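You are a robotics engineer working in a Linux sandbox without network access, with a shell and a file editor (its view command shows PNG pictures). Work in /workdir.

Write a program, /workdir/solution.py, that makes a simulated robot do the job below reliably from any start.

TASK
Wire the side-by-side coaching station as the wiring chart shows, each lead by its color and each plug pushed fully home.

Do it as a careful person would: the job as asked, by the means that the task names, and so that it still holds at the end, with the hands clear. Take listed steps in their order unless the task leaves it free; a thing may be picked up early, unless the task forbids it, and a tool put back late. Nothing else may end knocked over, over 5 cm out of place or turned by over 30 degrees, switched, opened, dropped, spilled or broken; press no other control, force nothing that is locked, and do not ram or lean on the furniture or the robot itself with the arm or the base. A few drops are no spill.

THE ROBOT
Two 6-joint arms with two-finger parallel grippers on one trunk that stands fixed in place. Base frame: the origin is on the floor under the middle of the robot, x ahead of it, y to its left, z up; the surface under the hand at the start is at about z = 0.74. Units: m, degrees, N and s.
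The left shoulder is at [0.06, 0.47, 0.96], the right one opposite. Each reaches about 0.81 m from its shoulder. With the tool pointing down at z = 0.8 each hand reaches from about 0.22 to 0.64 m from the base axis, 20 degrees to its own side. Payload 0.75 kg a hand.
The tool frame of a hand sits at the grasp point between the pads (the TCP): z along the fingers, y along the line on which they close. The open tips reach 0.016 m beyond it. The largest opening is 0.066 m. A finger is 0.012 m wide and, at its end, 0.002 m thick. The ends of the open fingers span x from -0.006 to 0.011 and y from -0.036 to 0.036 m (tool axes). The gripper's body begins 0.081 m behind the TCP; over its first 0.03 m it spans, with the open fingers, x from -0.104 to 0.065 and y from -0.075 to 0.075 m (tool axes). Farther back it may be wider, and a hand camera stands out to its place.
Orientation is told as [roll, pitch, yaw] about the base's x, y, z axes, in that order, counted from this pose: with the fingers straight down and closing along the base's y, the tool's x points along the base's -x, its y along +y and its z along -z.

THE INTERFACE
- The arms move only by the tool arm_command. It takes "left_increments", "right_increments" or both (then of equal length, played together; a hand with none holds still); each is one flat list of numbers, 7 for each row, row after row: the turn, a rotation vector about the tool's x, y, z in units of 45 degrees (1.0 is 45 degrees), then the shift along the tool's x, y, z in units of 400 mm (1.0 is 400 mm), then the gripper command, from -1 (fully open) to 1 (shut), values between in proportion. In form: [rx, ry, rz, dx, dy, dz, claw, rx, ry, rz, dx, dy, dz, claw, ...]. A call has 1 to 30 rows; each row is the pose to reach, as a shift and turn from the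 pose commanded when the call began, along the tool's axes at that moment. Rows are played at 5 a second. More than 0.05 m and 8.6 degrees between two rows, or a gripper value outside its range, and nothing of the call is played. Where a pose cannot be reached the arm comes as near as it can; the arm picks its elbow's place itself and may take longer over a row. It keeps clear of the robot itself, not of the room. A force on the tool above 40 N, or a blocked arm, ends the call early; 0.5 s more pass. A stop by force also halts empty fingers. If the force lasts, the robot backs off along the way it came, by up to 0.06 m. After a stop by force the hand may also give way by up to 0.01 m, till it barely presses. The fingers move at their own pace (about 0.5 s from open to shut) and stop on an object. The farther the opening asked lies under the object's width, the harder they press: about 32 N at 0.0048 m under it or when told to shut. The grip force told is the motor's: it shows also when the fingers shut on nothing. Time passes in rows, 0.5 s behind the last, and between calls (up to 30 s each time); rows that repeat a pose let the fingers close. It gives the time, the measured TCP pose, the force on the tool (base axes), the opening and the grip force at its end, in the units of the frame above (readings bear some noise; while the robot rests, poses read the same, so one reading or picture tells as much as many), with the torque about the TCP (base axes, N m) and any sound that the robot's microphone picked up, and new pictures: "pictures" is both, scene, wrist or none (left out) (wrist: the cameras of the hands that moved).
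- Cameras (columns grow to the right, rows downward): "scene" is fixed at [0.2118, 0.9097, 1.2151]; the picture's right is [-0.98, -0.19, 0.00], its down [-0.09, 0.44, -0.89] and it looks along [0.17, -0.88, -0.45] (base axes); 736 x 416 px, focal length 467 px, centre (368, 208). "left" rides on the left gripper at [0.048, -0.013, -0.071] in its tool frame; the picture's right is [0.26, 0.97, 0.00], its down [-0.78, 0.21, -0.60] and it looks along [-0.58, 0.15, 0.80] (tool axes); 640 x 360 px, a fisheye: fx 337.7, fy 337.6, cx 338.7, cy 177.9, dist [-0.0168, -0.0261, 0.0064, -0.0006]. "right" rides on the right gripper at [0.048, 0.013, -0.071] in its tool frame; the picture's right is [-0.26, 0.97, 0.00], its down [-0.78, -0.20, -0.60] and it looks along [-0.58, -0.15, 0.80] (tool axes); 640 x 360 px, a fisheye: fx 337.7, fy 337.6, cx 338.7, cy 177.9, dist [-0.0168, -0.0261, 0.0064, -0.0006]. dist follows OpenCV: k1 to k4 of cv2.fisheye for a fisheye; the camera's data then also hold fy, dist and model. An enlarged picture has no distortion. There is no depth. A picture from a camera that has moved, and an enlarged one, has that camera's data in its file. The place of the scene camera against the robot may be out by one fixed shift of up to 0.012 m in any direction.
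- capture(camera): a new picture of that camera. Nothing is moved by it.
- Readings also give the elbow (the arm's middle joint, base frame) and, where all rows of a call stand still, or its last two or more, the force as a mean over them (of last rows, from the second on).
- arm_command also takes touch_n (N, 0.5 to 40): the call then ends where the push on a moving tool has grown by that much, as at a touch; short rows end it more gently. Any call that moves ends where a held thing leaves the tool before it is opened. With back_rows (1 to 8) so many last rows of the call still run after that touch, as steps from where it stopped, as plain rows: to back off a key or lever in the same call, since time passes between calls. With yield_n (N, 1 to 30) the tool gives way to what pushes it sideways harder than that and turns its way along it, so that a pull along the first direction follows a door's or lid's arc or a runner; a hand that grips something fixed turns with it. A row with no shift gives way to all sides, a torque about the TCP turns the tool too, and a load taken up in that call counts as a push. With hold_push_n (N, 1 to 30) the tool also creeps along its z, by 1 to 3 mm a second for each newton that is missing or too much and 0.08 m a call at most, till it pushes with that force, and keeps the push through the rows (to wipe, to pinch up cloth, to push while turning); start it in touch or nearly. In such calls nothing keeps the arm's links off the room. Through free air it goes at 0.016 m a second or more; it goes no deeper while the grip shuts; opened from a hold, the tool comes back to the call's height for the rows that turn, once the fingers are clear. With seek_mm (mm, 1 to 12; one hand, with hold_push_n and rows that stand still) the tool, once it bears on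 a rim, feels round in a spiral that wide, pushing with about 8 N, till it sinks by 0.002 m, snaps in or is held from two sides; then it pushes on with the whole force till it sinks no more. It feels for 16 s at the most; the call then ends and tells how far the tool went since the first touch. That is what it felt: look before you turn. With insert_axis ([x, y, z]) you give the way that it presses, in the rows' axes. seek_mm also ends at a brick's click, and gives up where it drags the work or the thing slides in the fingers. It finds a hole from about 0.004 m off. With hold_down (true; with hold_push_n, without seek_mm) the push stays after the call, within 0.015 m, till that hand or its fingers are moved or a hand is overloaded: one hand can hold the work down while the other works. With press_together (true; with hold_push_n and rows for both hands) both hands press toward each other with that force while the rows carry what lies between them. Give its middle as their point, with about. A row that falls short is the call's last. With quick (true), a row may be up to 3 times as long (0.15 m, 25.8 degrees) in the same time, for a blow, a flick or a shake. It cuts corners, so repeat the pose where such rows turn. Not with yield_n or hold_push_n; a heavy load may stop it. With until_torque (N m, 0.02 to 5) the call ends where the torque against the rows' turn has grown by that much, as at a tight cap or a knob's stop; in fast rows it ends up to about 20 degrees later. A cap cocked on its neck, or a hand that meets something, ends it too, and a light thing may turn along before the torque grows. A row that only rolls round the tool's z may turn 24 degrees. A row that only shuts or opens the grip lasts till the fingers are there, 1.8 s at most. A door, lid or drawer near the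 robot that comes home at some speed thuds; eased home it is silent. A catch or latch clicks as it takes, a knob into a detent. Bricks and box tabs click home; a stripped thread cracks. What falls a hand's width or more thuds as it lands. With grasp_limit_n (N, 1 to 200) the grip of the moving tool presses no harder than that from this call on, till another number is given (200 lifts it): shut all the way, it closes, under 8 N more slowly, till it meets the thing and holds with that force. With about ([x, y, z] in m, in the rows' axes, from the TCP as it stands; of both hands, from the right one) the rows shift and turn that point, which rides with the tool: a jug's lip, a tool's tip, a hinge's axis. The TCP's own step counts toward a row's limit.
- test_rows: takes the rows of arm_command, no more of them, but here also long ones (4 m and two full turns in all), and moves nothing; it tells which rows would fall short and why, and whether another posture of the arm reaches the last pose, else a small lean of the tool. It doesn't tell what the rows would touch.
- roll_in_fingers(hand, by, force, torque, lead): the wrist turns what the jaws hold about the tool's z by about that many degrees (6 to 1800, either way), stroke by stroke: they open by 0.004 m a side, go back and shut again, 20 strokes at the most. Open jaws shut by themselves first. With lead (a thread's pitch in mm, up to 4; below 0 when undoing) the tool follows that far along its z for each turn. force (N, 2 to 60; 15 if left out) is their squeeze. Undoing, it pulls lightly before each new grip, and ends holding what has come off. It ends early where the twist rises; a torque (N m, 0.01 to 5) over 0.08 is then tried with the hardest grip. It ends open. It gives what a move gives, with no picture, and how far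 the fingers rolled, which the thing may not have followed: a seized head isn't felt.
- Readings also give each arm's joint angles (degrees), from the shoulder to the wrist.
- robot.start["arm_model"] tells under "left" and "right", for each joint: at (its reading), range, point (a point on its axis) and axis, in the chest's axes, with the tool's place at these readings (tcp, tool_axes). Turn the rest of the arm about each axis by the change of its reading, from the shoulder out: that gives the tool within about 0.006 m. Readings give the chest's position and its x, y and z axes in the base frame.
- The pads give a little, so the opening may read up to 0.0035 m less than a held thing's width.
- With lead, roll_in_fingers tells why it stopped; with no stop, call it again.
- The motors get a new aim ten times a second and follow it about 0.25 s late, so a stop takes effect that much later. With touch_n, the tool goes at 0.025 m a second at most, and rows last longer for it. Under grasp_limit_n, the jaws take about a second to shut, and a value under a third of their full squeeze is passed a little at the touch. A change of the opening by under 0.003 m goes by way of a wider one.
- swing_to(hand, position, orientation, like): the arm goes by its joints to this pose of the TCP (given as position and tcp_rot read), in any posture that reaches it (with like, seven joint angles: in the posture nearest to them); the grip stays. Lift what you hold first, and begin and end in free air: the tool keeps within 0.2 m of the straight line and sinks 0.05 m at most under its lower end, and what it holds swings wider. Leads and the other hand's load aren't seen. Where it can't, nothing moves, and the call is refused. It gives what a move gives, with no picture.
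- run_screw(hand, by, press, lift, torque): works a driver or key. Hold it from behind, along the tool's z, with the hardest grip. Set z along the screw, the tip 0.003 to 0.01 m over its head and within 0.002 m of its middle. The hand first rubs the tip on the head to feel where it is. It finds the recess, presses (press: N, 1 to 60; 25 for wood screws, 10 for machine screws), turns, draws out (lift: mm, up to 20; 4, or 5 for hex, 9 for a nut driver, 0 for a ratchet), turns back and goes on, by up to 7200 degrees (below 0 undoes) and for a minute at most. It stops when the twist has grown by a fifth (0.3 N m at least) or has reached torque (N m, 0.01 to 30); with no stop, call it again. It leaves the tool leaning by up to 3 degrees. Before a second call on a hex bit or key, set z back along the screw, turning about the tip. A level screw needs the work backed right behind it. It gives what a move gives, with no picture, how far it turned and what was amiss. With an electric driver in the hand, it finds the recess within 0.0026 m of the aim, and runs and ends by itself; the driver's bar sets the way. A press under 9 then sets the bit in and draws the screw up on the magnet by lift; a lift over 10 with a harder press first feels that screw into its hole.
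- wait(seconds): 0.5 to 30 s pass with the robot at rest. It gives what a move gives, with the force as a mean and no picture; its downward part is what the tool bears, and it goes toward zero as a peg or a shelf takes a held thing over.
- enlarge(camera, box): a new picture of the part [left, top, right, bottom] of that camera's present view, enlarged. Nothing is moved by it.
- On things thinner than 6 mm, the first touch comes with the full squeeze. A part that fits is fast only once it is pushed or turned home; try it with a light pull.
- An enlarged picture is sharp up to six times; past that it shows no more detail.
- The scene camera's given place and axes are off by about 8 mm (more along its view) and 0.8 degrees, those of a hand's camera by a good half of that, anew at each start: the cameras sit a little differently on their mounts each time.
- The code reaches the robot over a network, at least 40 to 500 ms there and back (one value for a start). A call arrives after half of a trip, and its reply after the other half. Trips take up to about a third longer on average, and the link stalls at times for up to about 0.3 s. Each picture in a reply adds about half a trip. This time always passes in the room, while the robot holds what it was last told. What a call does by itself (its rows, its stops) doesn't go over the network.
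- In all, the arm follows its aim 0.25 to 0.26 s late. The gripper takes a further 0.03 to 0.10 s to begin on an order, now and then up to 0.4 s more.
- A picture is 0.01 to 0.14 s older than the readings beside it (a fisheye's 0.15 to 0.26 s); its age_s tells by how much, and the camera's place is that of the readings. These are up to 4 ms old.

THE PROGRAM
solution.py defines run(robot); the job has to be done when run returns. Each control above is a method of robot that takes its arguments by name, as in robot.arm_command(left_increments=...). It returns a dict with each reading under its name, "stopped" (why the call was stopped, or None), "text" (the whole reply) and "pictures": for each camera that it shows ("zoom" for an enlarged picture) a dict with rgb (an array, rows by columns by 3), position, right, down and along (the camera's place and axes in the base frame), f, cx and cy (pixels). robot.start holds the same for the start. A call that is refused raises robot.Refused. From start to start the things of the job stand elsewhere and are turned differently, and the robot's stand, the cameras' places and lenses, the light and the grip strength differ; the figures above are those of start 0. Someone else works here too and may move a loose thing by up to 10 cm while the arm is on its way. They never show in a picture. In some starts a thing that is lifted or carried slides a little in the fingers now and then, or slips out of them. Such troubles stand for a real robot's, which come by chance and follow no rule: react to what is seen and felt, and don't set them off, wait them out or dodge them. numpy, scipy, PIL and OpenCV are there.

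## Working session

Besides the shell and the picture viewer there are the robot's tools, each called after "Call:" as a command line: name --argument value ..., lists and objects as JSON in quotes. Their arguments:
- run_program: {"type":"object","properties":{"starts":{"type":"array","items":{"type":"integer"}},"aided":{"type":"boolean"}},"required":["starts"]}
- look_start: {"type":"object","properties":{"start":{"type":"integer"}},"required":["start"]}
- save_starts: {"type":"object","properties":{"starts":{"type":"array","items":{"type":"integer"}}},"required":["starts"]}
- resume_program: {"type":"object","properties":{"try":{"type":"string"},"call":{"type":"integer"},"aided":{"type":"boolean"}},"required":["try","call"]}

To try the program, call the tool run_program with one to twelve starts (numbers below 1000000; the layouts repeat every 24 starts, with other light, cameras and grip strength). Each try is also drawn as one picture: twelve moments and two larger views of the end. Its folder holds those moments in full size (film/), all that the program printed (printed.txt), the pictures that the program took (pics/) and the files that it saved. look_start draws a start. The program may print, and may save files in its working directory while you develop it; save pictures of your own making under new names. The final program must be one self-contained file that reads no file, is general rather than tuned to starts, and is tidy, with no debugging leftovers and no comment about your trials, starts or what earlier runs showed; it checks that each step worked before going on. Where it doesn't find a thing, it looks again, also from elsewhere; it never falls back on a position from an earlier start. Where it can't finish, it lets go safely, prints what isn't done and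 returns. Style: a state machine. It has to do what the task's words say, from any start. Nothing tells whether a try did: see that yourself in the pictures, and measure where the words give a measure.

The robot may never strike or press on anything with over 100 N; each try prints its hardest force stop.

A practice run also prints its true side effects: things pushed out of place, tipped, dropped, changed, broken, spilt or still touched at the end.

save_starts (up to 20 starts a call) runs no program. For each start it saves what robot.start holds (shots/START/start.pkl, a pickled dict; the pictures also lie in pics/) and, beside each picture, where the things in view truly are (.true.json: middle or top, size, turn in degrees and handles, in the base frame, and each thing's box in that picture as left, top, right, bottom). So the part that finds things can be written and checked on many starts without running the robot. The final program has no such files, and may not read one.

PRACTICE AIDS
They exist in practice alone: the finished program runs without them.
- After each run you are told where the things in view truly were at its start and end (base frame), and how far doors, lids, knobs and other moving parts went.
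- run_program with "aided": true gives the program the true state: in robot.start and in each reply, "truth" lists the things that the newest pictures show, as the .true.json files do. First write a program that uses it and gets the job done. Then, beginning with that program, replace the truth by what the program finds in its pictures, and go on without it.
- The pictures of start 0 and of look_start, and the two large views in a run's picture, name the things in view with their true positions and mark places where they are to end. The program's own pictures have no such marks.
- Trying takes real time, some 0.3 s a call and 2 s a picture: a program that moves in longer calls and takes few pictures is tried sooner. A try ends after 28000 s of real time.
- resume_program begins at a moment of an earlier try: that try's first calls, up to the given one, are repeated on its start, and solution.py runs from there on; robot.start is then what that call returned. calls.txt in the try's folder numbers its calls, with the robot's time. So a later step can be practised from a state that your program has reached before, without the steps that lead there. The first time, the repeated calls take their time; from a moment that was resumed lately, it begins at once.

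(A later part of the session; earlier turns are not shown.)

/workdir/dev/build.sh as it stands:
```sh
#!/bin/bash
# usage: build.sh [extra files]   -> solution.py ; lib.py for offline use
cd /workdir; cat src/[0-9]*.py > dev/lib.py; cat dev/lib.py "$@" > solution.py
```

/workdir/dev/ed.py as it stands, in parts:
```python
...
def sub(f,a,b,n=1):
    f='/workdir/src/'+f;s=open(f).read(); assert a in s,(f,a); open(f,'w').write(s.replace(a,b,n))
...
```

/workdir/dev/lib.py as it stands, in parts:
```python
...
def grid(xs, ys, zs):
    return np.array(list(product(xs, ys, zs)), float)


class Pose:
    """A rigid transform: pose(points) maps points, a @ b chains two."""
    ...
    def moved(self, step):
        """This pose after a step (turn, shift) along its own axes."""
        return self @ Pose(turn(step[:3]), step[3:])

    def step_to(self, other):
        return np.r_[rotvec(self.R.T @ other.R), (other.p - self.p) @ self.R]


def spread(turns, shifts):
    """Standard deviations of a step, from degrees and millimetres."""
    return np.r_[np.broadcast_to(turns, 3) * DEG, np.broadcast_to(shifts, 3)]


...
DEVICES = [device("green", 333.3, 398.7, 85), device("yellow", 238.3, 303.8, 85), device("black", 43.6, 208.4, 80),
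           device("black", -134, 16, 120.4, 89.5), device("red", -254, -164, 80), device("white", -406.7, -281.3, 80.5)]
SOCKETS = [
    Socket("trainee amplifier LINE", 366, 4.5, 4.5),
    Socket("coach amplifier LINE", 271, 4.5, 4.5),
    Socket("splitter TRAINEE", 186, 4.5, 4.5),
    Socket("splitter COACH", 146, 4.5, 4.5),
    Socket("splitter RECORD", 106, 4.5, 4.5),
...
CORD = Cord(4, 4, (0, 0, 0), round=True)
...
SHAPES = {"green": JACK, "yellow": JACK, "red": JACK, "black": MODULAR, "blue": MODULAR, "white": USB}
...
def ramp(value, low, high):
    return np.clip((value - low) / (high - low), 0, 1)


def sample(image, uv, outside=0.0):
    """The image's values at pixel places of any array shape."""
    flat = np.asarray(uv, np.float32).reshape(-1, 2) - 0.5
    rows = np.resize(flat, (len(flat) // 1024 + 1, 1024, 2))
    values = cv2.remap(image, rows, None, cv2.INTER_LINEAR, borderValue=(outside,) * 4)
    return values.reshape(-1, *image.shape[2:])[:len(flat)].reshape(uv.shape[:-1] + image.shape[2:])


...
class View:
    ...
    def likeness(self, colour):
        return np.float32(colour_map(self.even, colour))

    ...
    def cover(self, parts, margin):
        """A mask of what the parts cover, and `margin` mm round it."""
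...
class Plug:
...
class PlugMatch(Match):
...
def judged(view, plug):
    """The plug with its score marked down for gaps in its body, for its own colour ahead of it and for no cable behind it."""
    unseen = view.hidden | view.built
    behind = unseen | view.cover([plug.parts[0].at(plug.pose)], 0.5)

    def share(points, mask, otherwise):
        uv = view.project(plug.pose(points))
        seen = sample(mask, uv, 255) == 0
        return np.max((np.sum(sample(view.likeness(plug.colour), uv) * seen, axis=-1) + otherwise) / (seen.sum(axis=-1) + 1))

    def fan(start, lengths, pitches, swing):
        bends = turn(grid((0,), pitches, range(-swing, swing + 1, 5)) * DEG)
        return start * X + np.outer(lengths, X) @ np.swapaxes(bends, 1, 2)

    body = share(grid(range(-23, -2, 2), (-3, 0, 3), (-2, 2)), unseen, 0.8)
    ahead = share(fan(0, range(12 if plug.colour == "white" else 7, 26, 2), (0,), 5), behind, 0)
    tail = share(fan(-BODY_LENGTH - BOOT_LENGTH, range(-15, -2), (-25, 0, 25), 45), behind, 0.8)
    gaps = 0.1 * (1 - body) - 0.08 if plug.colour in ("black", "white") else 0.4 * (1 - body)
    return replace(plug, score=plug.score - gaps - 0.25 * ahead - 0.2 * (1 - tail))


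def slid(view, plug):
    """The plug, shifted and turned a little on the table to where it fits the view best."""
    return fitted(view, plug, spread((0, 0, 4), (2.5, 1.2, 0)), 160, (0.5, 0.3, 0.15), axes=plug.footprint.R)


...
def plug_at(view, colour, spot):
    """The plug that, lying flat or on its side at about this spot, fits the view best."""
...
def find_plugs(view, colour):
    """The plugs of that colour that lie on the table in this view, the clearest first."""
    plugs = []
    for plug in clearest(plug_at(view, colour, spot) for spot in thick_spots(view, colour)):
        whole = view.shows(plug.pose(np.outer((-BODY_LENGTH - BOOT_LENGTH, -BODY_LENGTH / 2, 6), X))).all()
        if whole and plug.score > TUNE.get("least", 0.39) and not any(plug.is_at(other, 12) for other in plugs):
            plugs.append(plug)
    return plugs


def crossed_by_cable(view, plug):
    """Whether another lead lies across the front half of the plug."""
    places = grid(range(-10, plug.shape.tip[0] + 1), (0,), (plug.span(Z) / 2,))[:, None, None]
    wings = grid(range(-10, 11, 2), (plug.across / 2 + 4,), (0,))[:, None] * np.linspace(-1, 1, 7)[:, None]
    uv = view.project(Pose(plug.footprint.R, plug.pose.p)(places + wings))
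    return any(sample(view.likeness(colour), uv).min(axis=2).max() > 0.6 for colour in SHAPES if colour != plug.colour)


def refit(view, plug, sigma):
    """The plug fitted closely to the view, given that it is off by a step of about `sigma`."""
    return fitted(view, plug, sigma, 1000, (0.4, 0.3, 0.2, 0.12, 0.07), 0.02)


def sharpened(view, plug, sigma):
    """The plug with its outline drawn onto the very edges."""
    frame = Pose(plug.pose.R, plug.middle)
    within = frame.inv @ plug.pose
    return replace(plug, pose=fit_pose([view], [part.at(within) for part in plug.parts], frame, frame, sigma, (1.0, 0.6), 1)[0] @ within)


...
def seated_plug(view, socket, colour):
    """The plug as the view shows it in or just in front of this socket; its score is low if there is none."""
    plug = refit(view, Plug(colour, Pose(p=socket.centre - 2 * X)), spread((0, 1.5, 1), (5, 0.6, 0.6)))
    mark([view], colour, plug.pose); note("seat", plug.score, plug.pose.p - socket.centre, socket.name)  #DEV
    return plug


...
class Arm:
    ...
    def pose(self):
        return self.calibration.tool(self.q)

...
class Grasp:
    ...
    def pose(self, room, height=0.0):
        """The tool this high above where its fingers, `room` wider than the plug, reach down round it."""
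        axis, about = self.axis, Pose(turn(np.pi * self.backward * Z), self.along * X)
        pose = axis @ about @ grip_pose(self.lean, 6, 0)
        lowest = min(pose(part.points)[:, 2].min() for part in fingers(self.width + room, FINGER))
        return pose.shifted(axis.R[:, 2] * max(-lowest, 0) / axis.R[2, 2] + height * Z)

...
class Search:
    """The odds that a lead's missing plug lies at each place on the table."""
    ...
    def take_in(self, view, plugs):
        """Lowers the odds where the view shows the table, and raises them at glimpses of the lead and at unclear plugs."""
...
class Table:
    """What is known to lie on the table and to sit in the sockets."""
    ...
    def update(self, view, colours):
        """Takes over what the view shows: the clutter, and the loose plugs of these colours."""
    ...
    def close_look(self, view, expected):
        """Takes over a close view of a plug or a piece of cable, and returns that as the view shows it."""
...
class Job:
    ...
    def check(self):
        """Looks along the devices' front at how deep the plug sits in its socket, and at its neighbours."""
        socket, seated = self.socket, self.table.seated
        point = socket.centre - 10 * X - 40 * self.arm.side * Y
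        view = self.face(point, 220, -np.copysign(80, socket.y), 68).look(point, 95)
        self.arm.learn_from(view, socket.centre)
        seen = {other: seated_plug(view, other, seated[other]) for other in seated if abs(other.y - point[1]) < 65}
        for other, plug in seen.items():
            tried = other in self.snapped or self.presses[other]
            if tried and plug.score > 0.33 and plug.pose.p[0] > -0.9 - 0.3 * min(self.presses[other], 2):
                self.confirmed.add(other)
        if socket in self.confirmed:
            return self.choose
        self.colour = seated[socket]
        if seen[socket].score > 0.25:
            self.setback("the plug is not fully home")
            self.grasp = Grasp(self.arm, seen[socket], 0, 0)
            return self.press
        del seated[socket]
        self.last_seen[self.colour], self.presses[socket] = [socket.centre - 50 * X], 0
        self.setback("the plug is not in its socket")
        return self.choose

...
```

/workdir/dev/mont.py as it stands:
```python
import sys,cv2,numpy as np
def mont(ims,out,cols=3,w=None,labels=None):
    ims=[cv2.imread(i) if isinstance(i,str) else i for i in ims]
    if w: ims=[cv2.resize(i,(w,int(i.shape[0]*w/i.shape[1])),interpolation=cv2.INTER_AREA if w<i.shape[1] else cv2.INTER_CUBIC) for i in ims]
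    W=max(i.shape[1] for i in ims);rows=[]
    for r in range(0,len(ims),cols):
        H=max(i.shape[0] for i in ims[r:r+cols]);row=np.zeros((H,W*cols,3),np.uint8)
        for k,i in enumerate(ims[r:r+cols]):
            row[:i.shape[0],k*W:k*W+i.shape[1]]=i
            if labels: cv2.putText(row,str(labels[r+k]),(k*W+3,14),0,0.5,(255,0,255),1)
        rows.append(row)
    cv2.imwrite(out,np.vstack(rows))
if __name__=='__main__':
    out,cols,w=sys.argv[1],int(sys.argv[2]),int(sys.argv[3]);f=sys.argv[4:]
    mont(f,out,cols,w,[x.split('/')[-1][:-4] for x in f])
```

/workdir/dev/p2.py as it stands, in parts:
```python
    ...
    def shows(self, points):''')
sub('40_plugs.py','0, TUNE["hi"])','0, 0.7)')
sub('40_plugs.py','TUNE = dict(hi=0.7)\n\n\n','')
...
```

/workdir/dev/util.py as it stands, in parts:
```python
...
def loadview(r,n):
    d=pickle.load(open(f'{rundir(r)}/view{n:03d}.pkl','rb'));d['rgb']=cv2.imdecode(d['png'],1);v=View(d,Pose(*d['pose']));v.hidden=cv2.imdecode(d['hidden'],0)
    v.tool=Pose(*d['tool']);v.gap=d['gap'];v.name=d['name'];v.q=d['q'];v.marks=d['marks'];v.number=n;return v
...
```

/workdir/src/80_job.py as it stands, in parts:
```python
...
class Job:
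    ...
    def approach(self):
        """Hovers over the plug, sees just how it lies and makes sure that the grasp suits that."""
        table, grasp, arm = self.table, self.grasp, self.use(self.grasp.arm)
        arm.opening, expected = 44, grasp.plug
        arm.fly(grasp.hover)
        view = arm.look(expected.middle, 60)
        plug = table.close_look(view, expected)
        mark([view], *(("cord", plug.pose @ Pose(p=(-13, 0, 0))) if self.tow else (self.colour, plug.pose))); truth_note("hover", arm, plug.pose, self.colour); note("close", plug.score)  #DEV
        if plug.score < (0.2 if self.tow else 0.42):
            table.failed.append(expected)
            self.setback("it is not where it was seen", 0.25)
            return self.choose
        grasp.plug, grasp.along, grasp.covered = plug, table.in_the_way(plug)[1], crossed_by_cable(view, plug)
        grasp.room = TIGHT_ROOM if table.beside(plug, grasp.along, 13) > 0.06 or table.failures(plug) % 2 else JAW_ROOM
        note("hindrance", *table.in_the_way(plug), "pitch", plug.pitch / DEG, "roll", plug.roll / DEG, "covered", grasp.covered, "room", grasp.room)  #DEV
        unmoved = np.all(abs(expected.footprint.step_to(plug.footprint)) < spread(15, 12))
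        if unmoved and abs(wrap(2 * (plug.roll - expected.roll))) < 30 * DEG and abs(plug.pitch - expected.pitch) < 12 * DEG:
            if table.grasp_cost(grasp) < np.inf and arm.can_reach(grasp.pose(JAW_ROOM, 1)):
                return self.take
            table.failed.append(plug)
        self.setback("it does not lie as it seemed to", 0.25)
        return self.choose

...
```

```bash
cd /workdir/dev; grep -n "seat\|== press\|hold_push\|!!" ../runs/014_start41/log.txt | tail -32 | cut -c1-260; cat > h9.py <<'E'
from util import *
from multiprocessing import Pool
V=[]
for d in sorted(glob.glob('/workdir/runs/'+sys.argv[1])):
    st=None
    for l in open(d+'/log.txt'):
        b=l[7:].split()
        if b and b[0]=='==': st=b[1]
        if len(b)>2 and b[1]=='view' and st=='survey': V.append((d.split('/')[-1],int(b[2])))
def one(a):
    v=loadview(*a);v.built=v.cover(DEVICES,2.);o=[]
    for c,R,p in v.marks:
        g=Plug(c,Pose(R,p));s=judged(v,slid(v,g)).score
        if s>.5:
            for c2 in SHAPES:
                o.append((c,c2,plug_at(v,c2,g.middle).score if c2 in('black','white') else 0,a))
    return o
if __name__=='__main__':
    cv2.setNumThreads(1);R=sum(Pool(2).map(one,V),[])
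    for c in SHAPES:
        for c2 in('black','white'): print(c,'as',c2,np.percentile([r[2] for r in R if r[:2]==(c,c2)],(0,10,50,90,100)))
E
time python h9.py '014*'
```

```text
449: 261.8   #134 r [-29.  -93.5  36. ] F [-9.8  2.9  0.1] gap 13.8 {'hold_push_n': 19, 'seek_mm': 1.5, 'insert_axis': [-0.6385878498291363, -0.02249357077042962, 0.7692201228026967]} the right tool went since the first touch: [0.001, -0.0012, -0.0042]
464: 265.4 !! the plug does not go in as it is held
541: 304.3   #163 r [-12.4 -92.3  42.3] F [2.8 3.4 6.1] gap 13.8 {'hold_push_n': 19, 'seek_mm': 1.5, 'insert_axis': [-0.8887646735474541, 0.01985322947194188, 0.457933624375434]} the right tool went since the first touch: [0.0076, 0.0005, 0.0003] | heard: snap
600: 337.1   #180 r [ -15.5 -187.3   41. ] F [-4.9 -1.5  5.2] gap 10.5 {'hold_push_n': 19, 'seek_mm': 1.5, 'insert_axis': [-0.8597700760603859, -0.008929514614488111, 0.5106032511450231]} the right tool went since the first touch: [0.0131, -0.0008, 0.0001] | h
667: 379.4   #200 l [-12.6 105.3  43.2] F [-5.4  3.6  2.4] gap 10.4 {'hold_push_n': 19, 'seek_mm': 1.5, 'insert_axis': [-0.9654071505367129, 0.0040617594667258505, 0.2607154306952682]} the left tool went since the first touch: [0.0067, -0.0002, -0.0006] | hear
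728: 416.6   #218 r [-19.  -25.6  44. ] F [ 2.9  0.3 -9.8] gap 13.9 {'hold_push_n': 19, 'seek_mm': 1.5, 'insert_axis': [-0.7001149797942081, -0.04687979877831939, 0.7124895083678502]} right hand out of reach, approached as far as the arm can: row 6 (row 6: joi
859: 502.8   #260 l [-12.6  64.2  40.9] F [-6.6  7.1 -3.2] gap 13.8 {'hold_push_n': 19, 'seek_mm': 1.5, 'insert_axis': [-0.964191250578456, 0.01430884816022315, 0.2648216176453157]} the left tool went since the first touch: [0.0063, -0.0001, 0.0007] | heard: s
925: 541.8   #280 r [ -12.3 -229.2   45.2] F [-2.3 -1.1  6.8] gap 15.0 {'hold_push_n': 19, 'seek_mm': 1.5, 'insert_axis': [-0.9306767655861168, -0.005626192956295182, 0.36579926729147966]} the right tool went since the first touch: [0.0081, -0.0004, 0.0006] | 
994: 580.7   #301 r [ -14.5 -303.2   42.2] F [-5.7 -0.4  6.1] gap 14.8 {'hold_push_n': 19, 'seek_mm': 1.5, 'insert_axis': [-0.925489087101787, 0.006157965897754532, 0.3787242124706353]} the right tool went since the first touch: [0.0067, 0.0002, 0.0007] | hear
1053: 620.6 !! the fingers shut on nothing
1087: 645.3 !! no loose plug is in sight
1118: 664.0 !! no loose plug is in sight
1200: 717.1   #369 l [-15.2 366.3  41.4] F [-6.2  0.1  8.4] gap 10.4 {'hold_push_n': 19, 'seek_mm': 1.5, 'insert_axis': [-0.9234583026563712, 0.018419915781083086, 0.38325640237004865]} the left tool went since the first touch: [0.0064, -0.0002, -0.0001] | hea
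1270: 758.4   #391 l [-16.2 185.3  40.2] F [-3.9  1.9  5.4] gap 10.4 {'hold_push_n': 19, 'seek_mm': 1.5, 'insert_axis': [-0.9293942009046293, -0.007850373096450659, 0.36900513677602376]} the left tool went since the first touch: [0.0131, -0.0001, 0.0] | heard:
1284: 765.9 seat 0.57 [ 0.41 -0.16 -0.19] coach amplifier LINE
1285: 765.9 seat 0.62 [ 1.6  -0.02 -0.28] trainee amplifier LINE
1294: 769.0 seat 0.59 [ 1.26 -0.16 -0.19] splitter COACH
1295: 769.0 seat 0.57 [ 0.34 -0.36 -0.1 ] splitter RECORD
1296: 769.0 seat 0.62 [ 0.09 -0.34 -0.52] splitter TRAINEE
1305: 772.0 seat 0.56 [-1.15 -0.56  0.29] console AUDIO
1306: 772.0 seat 0.48 [ 0.25 -0.41 -0.33] splitter PHONE
1317: 779.9 seat 0.59 [-0.04  0.3  -0.22] console NET
1318: 779.9 seat 0.6 [-1.13  0.37 -0.2 ] console AUDIO
1319: 779.9 !! the plug is not fully home
1320: 779.9 == press black console AUDIO 1.4
1332: 809.7   #409 l [-39.7 -23.1  34.8] F [-3.7 -9.5  2.1] gap 5.8 {'hold_push_n': 24, 'seek_mm': 4, 'insert_axis': [-0.6978477390111512, -0.00017349066135885838, 0.7162461190526728]} the left tool went since the first touch: [0.0005, 0.003, -0.0017]
1343: 820.1 seat 0.59 [ 0.44  0.46 -0.02] console NET
1344: 820.1 seat 0.53 [-0.89  0.54  0.11] console AUDIO
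1353: 823.4 seat 0.49 [ 0.23  0.36 -0.35] hub VOICE
1354: 823.4 seat 0.52 [ 0.26  0.55 -0.56] hub USB
1363: 826.0 seat 0.6 [ 0.38  0.2  -0.31] recorder INPUT
1364: 826.0 seat 0.5 [ 0.19  0.24 -0.72] recorder USB
green as black [0.1  0.11 0.2  0.4  0.52]
green as white [0.04 0.07 0.15 0.22 0.39]
yellow as black [-0.06 -0.01  0.08  0.23  0.29]
yellow as white [0.05 0.08 0.14 0.23 0.25]
red as black [-0.07 -0.01  0.05  0.2   0.35]
red as white [0.04 0.09 0.12 0.21 0.29]
black as black [0.51 0.55 0.68 0.75 0.77]
black as white [0.1  0.18 0.23 0.3  0.35]
blue as black [0.29 0.35 0.43 0.54 0.63]
blue as white [0.15 0.16 0.23 0.29 0.37]
white as black [0.11 0.13 0.2  0.31 0.36]
white as white [0.58 0.63 0.7  0.81 0.83]
real	0m47.331s
user	1m28.819s
sys	0m1.220s
```

```bash
cd /workdir/dev; ls ../runs/014_start41 | grep -v "^view"; sed -n '728,730p;859,861p' ../runs/014_start41/log.txt | cut -c1-700; grep "TRUTH pushed" ../runs/014_start41/log.txt | cut -c1-200; sed -n 1332p ../runs/014_start41/log.txt
```

```text
calls.txt
film
film.png
log.txt
pics
printed.txt
solution.py
trace.pkl
 416.6   #218 r [-19.  -25.6  44. ] F [ 2.9  0.3 -9.8] gap 13.9 {'hold_push_n': 19, 'seek_mm': 1.5, 'insert_axis': [-0.7001149797942081, -0.04687979877831939, 0.7124895083678502]} right hand out of reach, approached as far as the arm can: row 6 (row 6: joint 2 at its end (1 is at the shoulder); short by 0.0 m and 0.0 degrees) | the right tool went since the first touch: [0.0115, -0.0004, 0.0053] | heard: snap | stopped in row 6 (right hand): the force on the tool passed its limit at 40 N (the readings are from after the stop); the commanded pose is now the measured one
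 416.6 pose pushed [  1.66 -24.11  30.98] [2.62 4.31 2.9 ]
 416.6 TRUTH pushed [0.568, 0.014, 0.771] err [ 6.12  2.59 -1.95] yaw -87.0 tilt 81 [0.761, 0.781]
 502.8   #260 l [-12.6  64.2  40.9] F [-6.6  7.1 -3.2] gap 13.8 {'hold_push_n': 19, 'seek_mm': 1.5, 'insert_axis': [-0.964191250578456, 0.01430884816022315, 0.2648216176453157]} the left tool went since the first touch: [0.0063, -0.0001, 0.0007] | heard: snap | stopped in row 6 (left hand): it sank and bears again, or is held from two sides; the commanded pose is now the measured one
 502.8 pose pushed [ 2.56 64.68 26.7 ] [1.15 2.32 0.11]
 502.8 TRUTH pushed [0.568, 0.104, 0.769] err [-3.09 12.18  2.71] yaw -90.0 tilt 87 [0.761, 0.777]
 118.8 TRUTH pushed [0.569, 0.185, 0.768] err [-2.59 12.19  1.84] yaw -90.0 tilt 91 [0.761, 0.774]
 154.1 TRUTH pushed [0.569, 0.31, 0.768] err [-4.84 11.87  1.33] yaw -90.0 tilt 91 [0.761, 0.775]
 185.1 TRUTH pushed [0.483, -0.216, 0.746] err [-77.2   91.18 -22.83] yaw -42.0 tilt 90 [0.74, 0.753]
 222.4 TRUTH pushed [0.557, -0.054, 0.774] err [5.07 3.13 2.48] yaw -87.0 tilt 113 [0.758, 0.79]
 238.6 TRUTH pushed [0.557, -0.044, 0.775] err [5.39 3.69 3.41] yaw -90.0 tilt 111 [0.76, 0.79]
 263.5 TRUTH pushed [0.557, -0.055, 0.767] err [4.26 3.22 3.49] yaw -89.0 tilt 113 [0.751, 0.783]
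 304.3 TRUTH pushed [0.568, -0.054, 0.769] err [ 6.06  2.57 -0.79] yaw -92.0 tilt 86 [0.761, 0.778]
 337.1 TRUTH pushed [0.569, -0.149, 0.768] err [ 8.42  2.49 -1.43] yaw -91.0 tilt 90 [0.762, 0.774]
 379.4 TRUTH pushed [0.569, 0.145, 0.768] err [-1.45 12.22  1.61] yaw -89.0 tilt 91 [0.759, 0.776]
 416.6 TRUTH pushed [0.568, 0.014, 0.771] err [ 6.12  2.59 -1.95] yaw -87.0 tilt 81 [0.761, 0.781]
 502.8 TRUTH pushed [0.568, 0.104, 0.769] err [-3.09 12.18  2.71] yaw -90.0 tilt 87 [0.761, 0.777]
 541.8 TRUTH pushed [0.566, -0.191, 0.769] err [ 8.56  2.32 -1.53] yaw -90.0 tilt 88 [0.762, 0.775]
 580.7 TRUTH pushed [0.566, -0.265, 0.769] err [ 8.47  2.35 -1.29] yaw -90.0 tilt 88 [0.763, 0.775]
 717.1 TRUTH pushed [0.569, 0.405, 0.767] err [-5.82 11.27 -0.5 ] yaw -90.0 tilt 92 [0.76, 0.775]
 758.4 TRUTH pushed [0.569, 0.224, 0.767] err [-2.58 10.99  1.03] yaw -88.0 tilt 93 [0.758, 0.776]
 809.7   #409 l [-39.7 -23.1  34.8] F [-3.7 -9.5  2.1] gap 5.8 {'hold_push_n': 24, 'seek_mm': 4, 'insert_axis': [-0.6978477390111512, -0.00017349066135885838, 0.7162461190526728]} the left tool went since the first touch: [0.0005, 0.003, -0.0017]
```

```bash
cd /workdir/dev; cat ed.py; cat > p3.py <<'E'
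from ed import *
sub('40_plugs','''    """The plug with its score marked down for gaps in its body, for its own colour ahead of it and for no cable behind it."""''',
'''    """The plug, marked down for gaps or other colours in its body, for its own colour ahead and for no cable behind."""''')
sub('40_plugs','def share(points, mask, otherwise):','def share(points, mask, otherwise, colour=plug.colour):')
sub('40_plugs','np.sum(sample(view.likeness(plug.colour), uv) * seen, axis=-1)','np.sum(sample(view.likeness(colour), uv) * seen, axis=-1)')
sub('40_plugs','''    body = share(grid(range(-23, -2, 2), (-3, 0, 3), (-2, 2)), unseen, 0.8)
''','''    inside = grid(range(-23, -2, 2), (-3, 0, 3), (-2, 2))
    body = share(inside, unseen, 0.8)
    foreign = max(share(inside, unseen, 0, colour) for colour in {"green", "red", "blue"} - {plug.colour})
''')
sub('40_plugs','plug.score - gaps - 0.25 * ahead','plug.score - gaps - 0.5 * ramp(foreign, 0.3, 0.7) - 0.25 * ahead')
sub('40_plugs','''    plug = refit(view, Plug(colour, Pose(p=socket.centre - 2 * X)), spread((0, 1.5, 1), (5, 0.6, 0.6)))
''','''    sigma = spread((0.1, 1.5, 1), (5, 0.6, 0.6))
    plug = sharpened(view, refit(view, Plug(colour, Pose(p=socket.centre - 2 * X)), sigma), sigma)
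''')
sub('80_job','plug.score > 0.33 and plug.pose.p[0] > -0.9 - 0.3 * min(self.presses[other], 2)','plug.score > 0.35 and plug.pose.p[0] > -1.1 - 0.3 * min(self.presses[other], 2)')
sub('40_plugs','TUNE.get("least", 0.39)','0.39')
E
python p3.py; ./build.sh; python h9.py '014*' | grep "as black"; python - <<'E'
import sys; sys.argv=['x','014*']
from h8 import *
R=sum(map(one,V),[])
print(sorted(round(r[5],2) for r in R if r[0]=='pos')[:15]); print([r for r in R if r[0]=='neg'])
E
```

```text
import re
def sub(f,a,b,n=1):
    f='/workdir/src/'+f;s=open(f).read(); assert a in s,(f,a); open(f,'w').write(s.replace(a,b,n))
def func(f,name,new):
    """replace a whole def (top level or method) by new text"""
    f='/workdir/src/'+f;L=open(f).read().split('\n')
    i=[k for k,l in enumerate(L) if re.match(r' *def %s\('%name,l)];assert len(i)==1,(name,i);i=i[0];ind=len(L[i])-len(L[i].lstrip());j=i+1
    while j<len(L) and (not L[j].strip() or len(L[j])-len(L[j].lstrip())>ind): j+=1
    while not L[j-1].strip(): j-=1
    open(f,'w').write('\n'.join(L[:i]+(new.strip('\n').split('\n') if new else [])+L[j+(not new):]))
green as black [0.1  0.11 0.2  0.4  0.52]
yellow as black [-0.06 -0.01  0.08  0.23  0.29]
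red as black [-0.07 -0.01  0.05  0.2   0.35]
black as black [0.51 0.55 0.68 0.75 0.77]
blue as black [0.29 0.35 0.43 0.54 0.63]
white as black [0.11 0.13 0.2  0.31 0.36]
[np.float64(-0.01), np.float64(0.01), np.float64(0.04), np.float64(0.05), np.float64(0.4), np.float64(0.48), np.float64(0.51), np.float64(0.51), np.float64(0.51), np.float64(0.52), np.float64(0.52), np.float64(0.52), np.float64(0.52), np.float64(0.52), np.float64(0.52)]
[('neg', ('014_start37', 96), 'white', 'hub VOICE', 0, np.float64(0.2812767928545322), np.float64(0.06283505490488839), 0), ('neg', ('014_start37', 96), 'black', 'hub VOICE', 0, np.float64(0.36969649165940116), np.float64(0.5963957765959931), 0), ('neg', ('014_start37', 96), 'blue', 'hub VOICE', 0, np.float64(0.33036440776331), np.float64(0.6579969449293144), 0), ('neg', ('014_start37', 96), 'white', 'hub DATA', 0, np.float64(0.10296084195770168), np.float64(-2.0479176841050624), 0), ('neg', ('014_start37', 96), 'black', 'hub DATA', 0, np.float64(0.0352898644435122), np.float64(-4.495448274422154), 0), ('neg', ('014_start37', 96), 'blue', 'hub DATA', 0, np.float64(0.03471876335594978), np.float64(-4.411817937697675), 0)]Traceback (most recent call last):
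  File "/workdir/dev/p3.py", line 2, in <module>
    sub('40_plugs','''    """The plug with its score marked down for gaps in its body, for its own colour ahead of it and for no cable behind it."""''',
    ~~~^^^^^^^^^^^^^^^^^^^^^^^^^^^^^^^^^^^^^^^^^^^^^^^^^^^^^^^^^^^^^^^^^^^^^^^^^^^^^^^^^^^^^^^^^^^^^^^^^^^^^^^^^^^^^^^^^^^^^^^^^^^^^^^^^^^^^^^^^^^^^^^^^
    '''    """The plug, marked down for gaps or other colours in its body, for its own colour ahead and for no cable behind."""''')
    ^^^^^^^^^^^^^^^^^^^^^^^^^^^^^^^^^^^^^^^^^^^^^^^^^^^^^^^^^^^^^^^^^^^^^^^^^^^^^^^^^^^^^^^^^^^^^^^^^^^^^^^^^^^^^^^^^^^^^^^^^^^^^^^
  File "/workdir/dev/ed.py", line 3, in sub
    f='/workdir/src/'+f;s=open(f).read(); assert a in s,(f,a); open(f,'w').write(s.replace(a,b,n))
                          ~~~~^^^
FileNotFoundError: [Errno 2] No such file or directory: '/workdir/src/40_plugs'
```

```bash
cd /workdir/dev; time python t11.py 2>&1 | cut -c1-200 | grep -v order
```

```text
start 0
    grasp right [ -61.1 -302.9    5. ] 86.9 lean 22.0 roll 0.0 False 0.3
   white approach hub USB 1.3
    grasp right [-107.8 -229.2    6.5] 83.6 lean 16.0 roll 0.0 False -0.8
   blue approach hub VOICE 1.0
    grasp left [-148.5  477.4    6. ] 110.7 lean 22.0 roll 0.0 False -1.7
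   green approach splitter TRAINEE 1.2
    grasp right [-82.3  -9.4   6. ] 92.8 lean 22.0 roll 0.0 False -2.4
    grasp right [-113.   107.3    6.5] 84.2 lean 22.0 roll 0.0 False -2.0
   black approach console AUDIO 1.6
    grasp left [-207.1  352.2    6. ] 81.0 lean 22.0 roll 0.0 False 0.3
   yellow approach coach amplifier LINE 1.3
start 3
    grasp left [ 24.4 465.9   6. ] 115.3 lean 0.0 roll 0.0 False 2.0
   yellow approach splitter COACH 2.5
    grasp right [ -50.2 -202.8    6.5] 61.4 lean 22.0 roll 0.0 False -1.3
   blue approach hub VOICE 1.7
    grasp left [-97.9 467.    6. ] 61.4 lean 22.0 roll 0.0 False -2.1
   green approach splitter TRAINEE 1.2
    grasp right [-94.   -5.6   6. ] 73.8 lean 30.0 roll 0.0 False -1.7
    grasp right [-176.4 -233.8    5. ] 65.0 lean 22.0 roll 12.0 False -1.4
   white approach hub USB 1.4
    grasp left [-249.8   36.2    6.5] 108.3 lean 22.0 roll 12.0 False -0.9
   black approach splitter PHONE 1.3
start 4
    grasp left [-53.2 261.2   6. ] 98.9 lean 22.0 roll -12.0 False 1.0
   green approach splitter TRAINEE 0.9
    grasp left [-63.5 445.3   6. ] 124.4 lean 16.0 roll -12.0 False -1.3
   yellow approach splitter COACH 1.0
    grasp right [ -48.5 -201.3    6.5] 61.1 lean 22.0 roll 0.0 False -1.6
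   blue approach hub VOICE 1.1
    grasp right [-34.4 -26.6   6. ] 75.9 lean 38.0 roll -22.0 False 2.3
    grasp left [-153.7    3.7    6.5] 104.6 lean 22.0 roll -12.0 False 1.5
   black approach console AUDIO 1.4
      slant -1.499631528450896
    grasp right [-213.2 -237.3    5. ] 87.3 lean 22.0 roll 0.0 False -1.8
start 17
    grasp left [ 21.5 443.9   6. ] 65.6 lean 22.0 roll -12.0 True 3.7
   yellow approach splitter COACH 3.5
      rest (array([-85. , 420. ,   8.5]), np.float64(59.99999999999998)) 0.1
    grasp right [ -51.3 -273.     6.5] 68.5 lean 22.0 roll 0.0 False -1.9
   blue approach hub VOICE 1.6
    grasp right [-55.1   6.4   6. ] 59.4 lean 38.0 roll 0.0 False -0.2
    grasp right [-160.4  -27.2    6.5] 96.6 lean 46.0 roll 0.0 False 2.4
   black approach console AUDIO 3.0
      slant 2.9970549944154743
    grasp right [-197.8 -175.2    5. ] 74.8 lean 22.0 roll 0.0 False -1.7
   white approach hub USB 1.3
    grasp left [-193.   286.8    6. ] 123.2 lean 22.0 roll 0.0 False -0.7
   green approach splitter TRAINEE 1.1
start 21
    grasp left [-20.3 457.7   6. ] 98.4 lean 16.0 roll -12.0 False -0.2
   yellow approach splitter COACH 1.1
    grasp right [ -89.7 -211.3    6.5] 90.4 lean 16.0 roll 0.0 False -0.8
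   blue approach hub VOICE 1.5
    grasp right [-46.3  44.9   6. ] 105.6 lean 22.0 roll -22.0 False -0.9
    grasp right [-166.6   49.6    6.5] 126.1 lean 22.0 roll 0.0 False -2.4
   black approach console AUDIO 1.2
    grasp right [-176.8 -237.     5. ] 99.3 lean 22.0 roll 0.0 False -1.3
   white approach hub USB 0.9
    grasp left [-201.2  391.4    6. ] 112.1 lean 22.0 roll 12.0 False -0.3
   green approach splitter TRAINEE 0.8
start 22
    grasp left [-42.9 358.8   6. ] 91.7 lean 22.0 roll -12.0 False 1.4
   yellow approach splitter COACH 1.5
    grasp left [-49.7 438.1   6. ] 90.1 lean 22.0 roll -12.0 False -1.6
   green approach splitter TRAINEE 1.4
    grasp right [-27.1  93.6   6. ] 111.4 lean 16.0 roll -30.0 False 1.7
    grasp right [-60.2 -31.2   6.5] 91.7 lean 22.0 roll -12.0 False 0.5
   black approach console AUDIO 1.7
    grasp right [ -94.9 -222.5    6.5] 108.6 lean 16.0 roll 0.0 False -1.5
   blue approach hub VOICE 1.3
    grasp right [-221.  -165.9    5. ] 89.2 lean 22.0 roll 0.0 False -1.8
real	1m38.261s
user	1m38.105s
sys	0m0.367s
```

```bash
cd /workdir/dev; sed -i "s#f='/workdir/src/'+f;#f='/workdir/src/'+f.replace('.py','')+'.py';#" ed.py; python p3.py; ./build.sh; python h9.py '014*' | grep "as black"; cat > h10.py <<'E'
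from util import *
# cord close looks
for d in sorted(glob.glob('/workdir/runs/01[1-4]*')):
    st=None;pend=None
    for l in open(d+'/log.txt'):
        b=l[7:].split()
        if b and b[0]=='==': st=b[1]
        if len(b)>2 and b[1]=='view' and st=='approach':
            v=loadview(d.split('/')[-1],int(b[2]));m=[m for m in v.marks if m[0]=='cord']
            if m:
                p=Plug(col,Pose(m[0][1],m[0][2])@Pose(p=(13,0,0)),shape=CORD);v.built=v.cover(DEVICES,2.)
                q=refit(v,p,spread((0,0,4),(1,4,0)));n=refit(v,replace(p,pose=p.pose.moved(spread(0,(0,22,0)))),spread((0,0,4),(1,4,0)))
                print(d[-11:],b[2],col,round(q.score,2),p.pose.step_to(sharpened(v,q,spread(.5,.4)).pose)/spread(1,1),'off',round(n.score,2))
        if b[:2]==['==','approach']: col=b[2]
E
python h10.py
```

```text
green as black [-0.4  -0.39 -0.3  -0.06  0.02]
yellow as black [-0.06 -0.01  0.08  0.23  0.29]
red as black [-0.55 -0.49 -0.45 -0.28 -0.13]
black as black [0.51 0.55 0.68 0.75 0.77]
blue as black [-0.21 -0.15 -0.07  0.04  0.13]
white as black [0.11 0.13 0.2  0.31 0.36]
/012_start0 20 white 0.18 [  0.01   0.07 -17.77   1.26  -2.91  -0.06] off 0.11
/012_start0 22 white 0.33 [-0.    0.05 -0.32  0.25  6.73 -0.1 ] off 0.29
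/012_start0 24 white 0.55 [ 0.01 -0.   -0.02  0.08 -0.   -0.01] off 0.01
/012_start0 50 yellow 0.38 [ 0.    0.07 -0.43  0.52  3.86  0.02] off 0.01
/012_start0 56 blue 0.02 [ 0.    0.   -0.17 -0.11 -1.21  0.02] off 0.03
012_start15 20 yellow 0.07 [ 0.    0.04 -1.42 -0.9   3.19 -0.08] off -0.04
012_start15 27 red -0.04 [-0.   -0.   -0.26 -0.15 -0.33 -0.01] off 0.0
012_start15 39 green -0.03 [ 0.   -0.   -0.01 -0.28 -1.39  0.01] off -0.05
012_start15 44 white 0.53 [ 0.   -0.03 -0.11 -0.03 -0.03  0.07] off 0.01
012_start15 50 black -0.0 [-0.    0.    0.09 -0.01 -0.16  0.  ] off -0.0
012_start15 55 black 0.48 [ 0.    0.01 -0.11 -0.01 -0.02  0.07] off 0.01
012_start15 58 black 0.42 [ 0.   -0.02  3.94  0.01  1.19 -0.03] off 0.18
012_start15 60 black 0.14 [-0.   -0.01  1.67  0.24 -0.56  0.  ] off 0.07
012_start15 61 black 0.33 [ 0.   -0.    0.3  -0.1  -6.08 -0.04] off 0.11
012_start15 63 black 0.4 [-0.01 -0.04 -5.07  0.04  6.25  0.02] off 0.39
012_start15 64 black 0.29 [0.   0.01 1.2  0.48 6.32 0.06] off 0.23
012_start15 66 black 0.2 [-0.   -0.01 -2.88  0.91  5.58  0.02] off 0.16
012_start15 68 black 0.2 [ 0.    0.03 -2.59 -0.01  4.36  0.03] off 0.12
012_start15 72 black 0.44 [-0.01 -0.03  0.63 -0.04  7.43  0.09] off 0.4
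012_start21 20 red -0.02 [-0.    0.01 -0.89 -0.64  0.51 -0.06] off -0.03
012_start21 25 yellow -0.0 [ 0.   -0.    0.07  0.01  0.02 -0.  ] off -0.01
012_start21 31 blue 0.07 [-0.    0.    0.09  0.25 -7.    0.02] off 0.0
012_start21 34 white 0.01 [-0.    0.   -0.19  0.07 -1.64  0.  ] off 0.22
012_start21 39 white 0.05 [0.   0.01 0.95 0.11 7.81 0.06] off 0.09
012_start21 41 white 0.15 [-0.    0.01 -0.2  -0.85  6.25 -0.04] off 0.13
012_start21 43 white 0.3 [-0.    0.01 -0.56 -0.36  6.09  0.01] off 0.26
012_start21 50 green 0.4 [ 0.   -0.09 -0.71  0.32 -0.13 -0.06] off 0.01
012_start21 60 black 0.0 [-0.   -0.   -0.03  0.   -0.08  0.  ] off 0.01
012_start21 61 black -0.0 [ 0.    0.    0.07 -0.02 -0.06  0.  ] off -0.0
012_start21 75 black 0.23 [ 0.    0.01  6.27 -1.46 -5.94  0.  ] off 0.16
012_start21 78 black 0.28 [ 0.    0.04 -0.5   1.39 -6.98  0.06] off 0.19
012_start21 120 red 0.3 [-0.   -0.01  1.17  1.01 -3.72  0.02] off 0.07
012_start21 124 red 0.54 [-0.   -0.01 -0.21 -0.04 -0.05 -0.  ] off 0.05
012_start22 24 red 0.47 [-0.   -0.04  0.3   0.05  0.13  0.13] off 0.0
012_start22 28 red 0.2 [-0.    0.01 16.67 -0.81  8.72  0.06] off 0.05
012_start22 30 red 0.15 [ 0.   -0.01  7.92  0.71  8.79  0.02] off 0.07
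012_start22 33 green 0.3 [ 0.    0.02 -0.05 -0.91 -4.03 -0.02] off 0.01
012_start22 44 green 0.41 [  0.     0.06  -1.5    0.56 -11.95   0.13] off 0.16
012_start22 49 blue -0.07 [ 0.   -0.    0.18 -0.42  1.67  0.  ] off -0.02
012_start22 51 blue 0.5 [ 0.   -0.    0.01  0.04  0.01 -0.05] off -0.0
012_start22 56 yellow 0.49 [ 0.   -0.01 -0.01 -0.03 -0.01 -0.  ] off 0.0
012_start22 66 yellow 0.44 [ 0.    0.   -0.15  0.02 -0.   -0.  ] off 0.0
012_start22 77 black 0.42 [-0.    0.01 -3.6  -1.5  -0.84  0.06] off 0.01
012_start22 80 black 0.49 [ 0.    0.    0.02 -0.03  0.02  0.01] off -0.0
012_start22 82 black 0.44 [ 0.   -0.05  3.37  0.2   7.21  0.03] off 0.37
012_start22 83 black 0.24 [ 0.    0.04 -4.54  0.93  5.49 -0.06] off 0.23
012_start22 93 white 0.5 [ 0.   -0.02  0.03  0.09  0.01  0.01] off 0.29
012_start22 97 white 0.01 [-0.   -0.   -0.06 -0.15 -0.57 -0.  ] off 0.01
012_start22 99 white 0.3 [ 0.   -0.03 -0.1  -0.29  6.07 -0.02] off 0.24
012_start22 103 green 0.39 [ 0.   -0.02  0.16  0.06  0.04 -0.01] off 0.01
012_start22 105 green 0.02 [-0.   -0.   -0.16  0.01  1.36 -0.02] off 0.09
012_start22 106 green 0.18 [-0.    0.    3.74  0.57  8.11 -0.  ] off 0.31
/012_start3 22 yellow 0.01 [-0.   -0.   -0.01 -0.01  0.03 -0.  ] off -0.01
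/012_start3 23 yellow 0.26 [ 0.    0.    7.12 -0.9   6.26 -0.02] off 0.15
/012_start3 30 blue 0.18 [ 0.    0.03 -5.7  -1.24  3.74 -0.01] off 0.03
/012_start3 35 red -0.0 [-0.   -0.    0.06  0.01 -0.04 -0.  ] off 0.0
/012_start3 49 white 0.53 [-0.   -0.    1.93  0.03  0.32 -0.04] off 0.02
/012_start3 58 black 0.0 [ 0.   -0.   -0.05 -0.    0.11  0.  ] off 0.0
/012_start3 62 green 0.49 [-0.    0.01  0.02  0.04  0.01 -0.05] off -0.0
/012_start3 69 green 0.45 [-0.   -0.03 -0.32 -0.44 -0.09 -0.02] off 0.11
/012_start3 72 green 0.51 [-0.    0.01  0.32  0.16  0.04  0.  ] off -0.0
/012_start3 77 green 0.2 [-0.   -0.    0.77  0.93 -3.95  0.07] off -0.0
/012_start4 27 red 0.01 [-0.    0.    0.01 -0.   -0.3   0.  ] off -0.01
/012_start4 30 green -0.0 [-0.   -0.    0.03 -0.01 -0.05  0.  ] off -0.0
/012_start4 33 blue 0.47 [-0.    0.09  0.01 -0.48 -5.66 -0.29] off 0.01
/012_start4 61 white 0.07 [-0.    0.01  0.34  0.12  0.88  0.03] off 0.17
/012_start4 64 white 0.56 [ 0.01  0.01 -0.   -0.04 -0.   -0.05] off 0.52
/012_start4 66 white 0.27 [ 0.   -0.03 -0.   -0.3  -6.44  0.04] off 0.2
/012_start4 68 white 0.27 [ 0.   -0.01 -0.27 -0.56 -6.48 -0.01] off 0.21
/012_start4 71 white 0.28 [ 0.    0.06 -0.47  1.1  -7.21  0.1 ] off 0.23Traceback (most recent call last):
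  File "/workdir/dev/h10.py", line 5, in <module>
    for l in open(d+'/log.txt'):
             ~~~~^^^^^^^^^^^^^^
FileNotFoundError: [Errno 2] No such file or directory: '/workdir/runs/013_start21/log.txt'
```

```bash
cd /workdir/dev; sed -i 's/(0.2 if self.tow else 0.42)/(0.27 if self.tow else 0.42)/' ../src/80_job.py; ./build.sh; python - <<'E'
from util import *
t=Table();s=Search('red',[],[SOCKETS[4].centre,SOCKETS[8].centre])
for n in range(13,18):
    print(s.likeliest)
    v=loadview('011_start0',n);v.built=v.cover(DEVICES,2.0);f=t.update(v,['red']);s.take_in(v,f)
    for p in f: print(p.middle,p.score,crossed_by_cable(v,p),t.close_look(v,p).score)
s=Search('red',[np.array([-100,0,6.])],[SOCKETS[4].centre]);print(s.likeliest)
E
```

```text
[-80. -40.   6.]
[-100.  -40.    6.]
[-81.95  -9.46   6.  ] 0.6509482657154035 False 0.6425884996878023
[-129.93  -11.08    6.  ] 0.4816006048701668 False 0.47901860379074424
[  0. -40.   6.]
[-82.27  -9.39   6.  ] 0.7081349787147362 False 0.7081117085209455
[-130.09  -11.      6.  ] 0.6410059937764897 False 0.6372418831651179
[ -20. -460.    6.]
[-40. -60.   6.]
[-100.    0.    6.]
```

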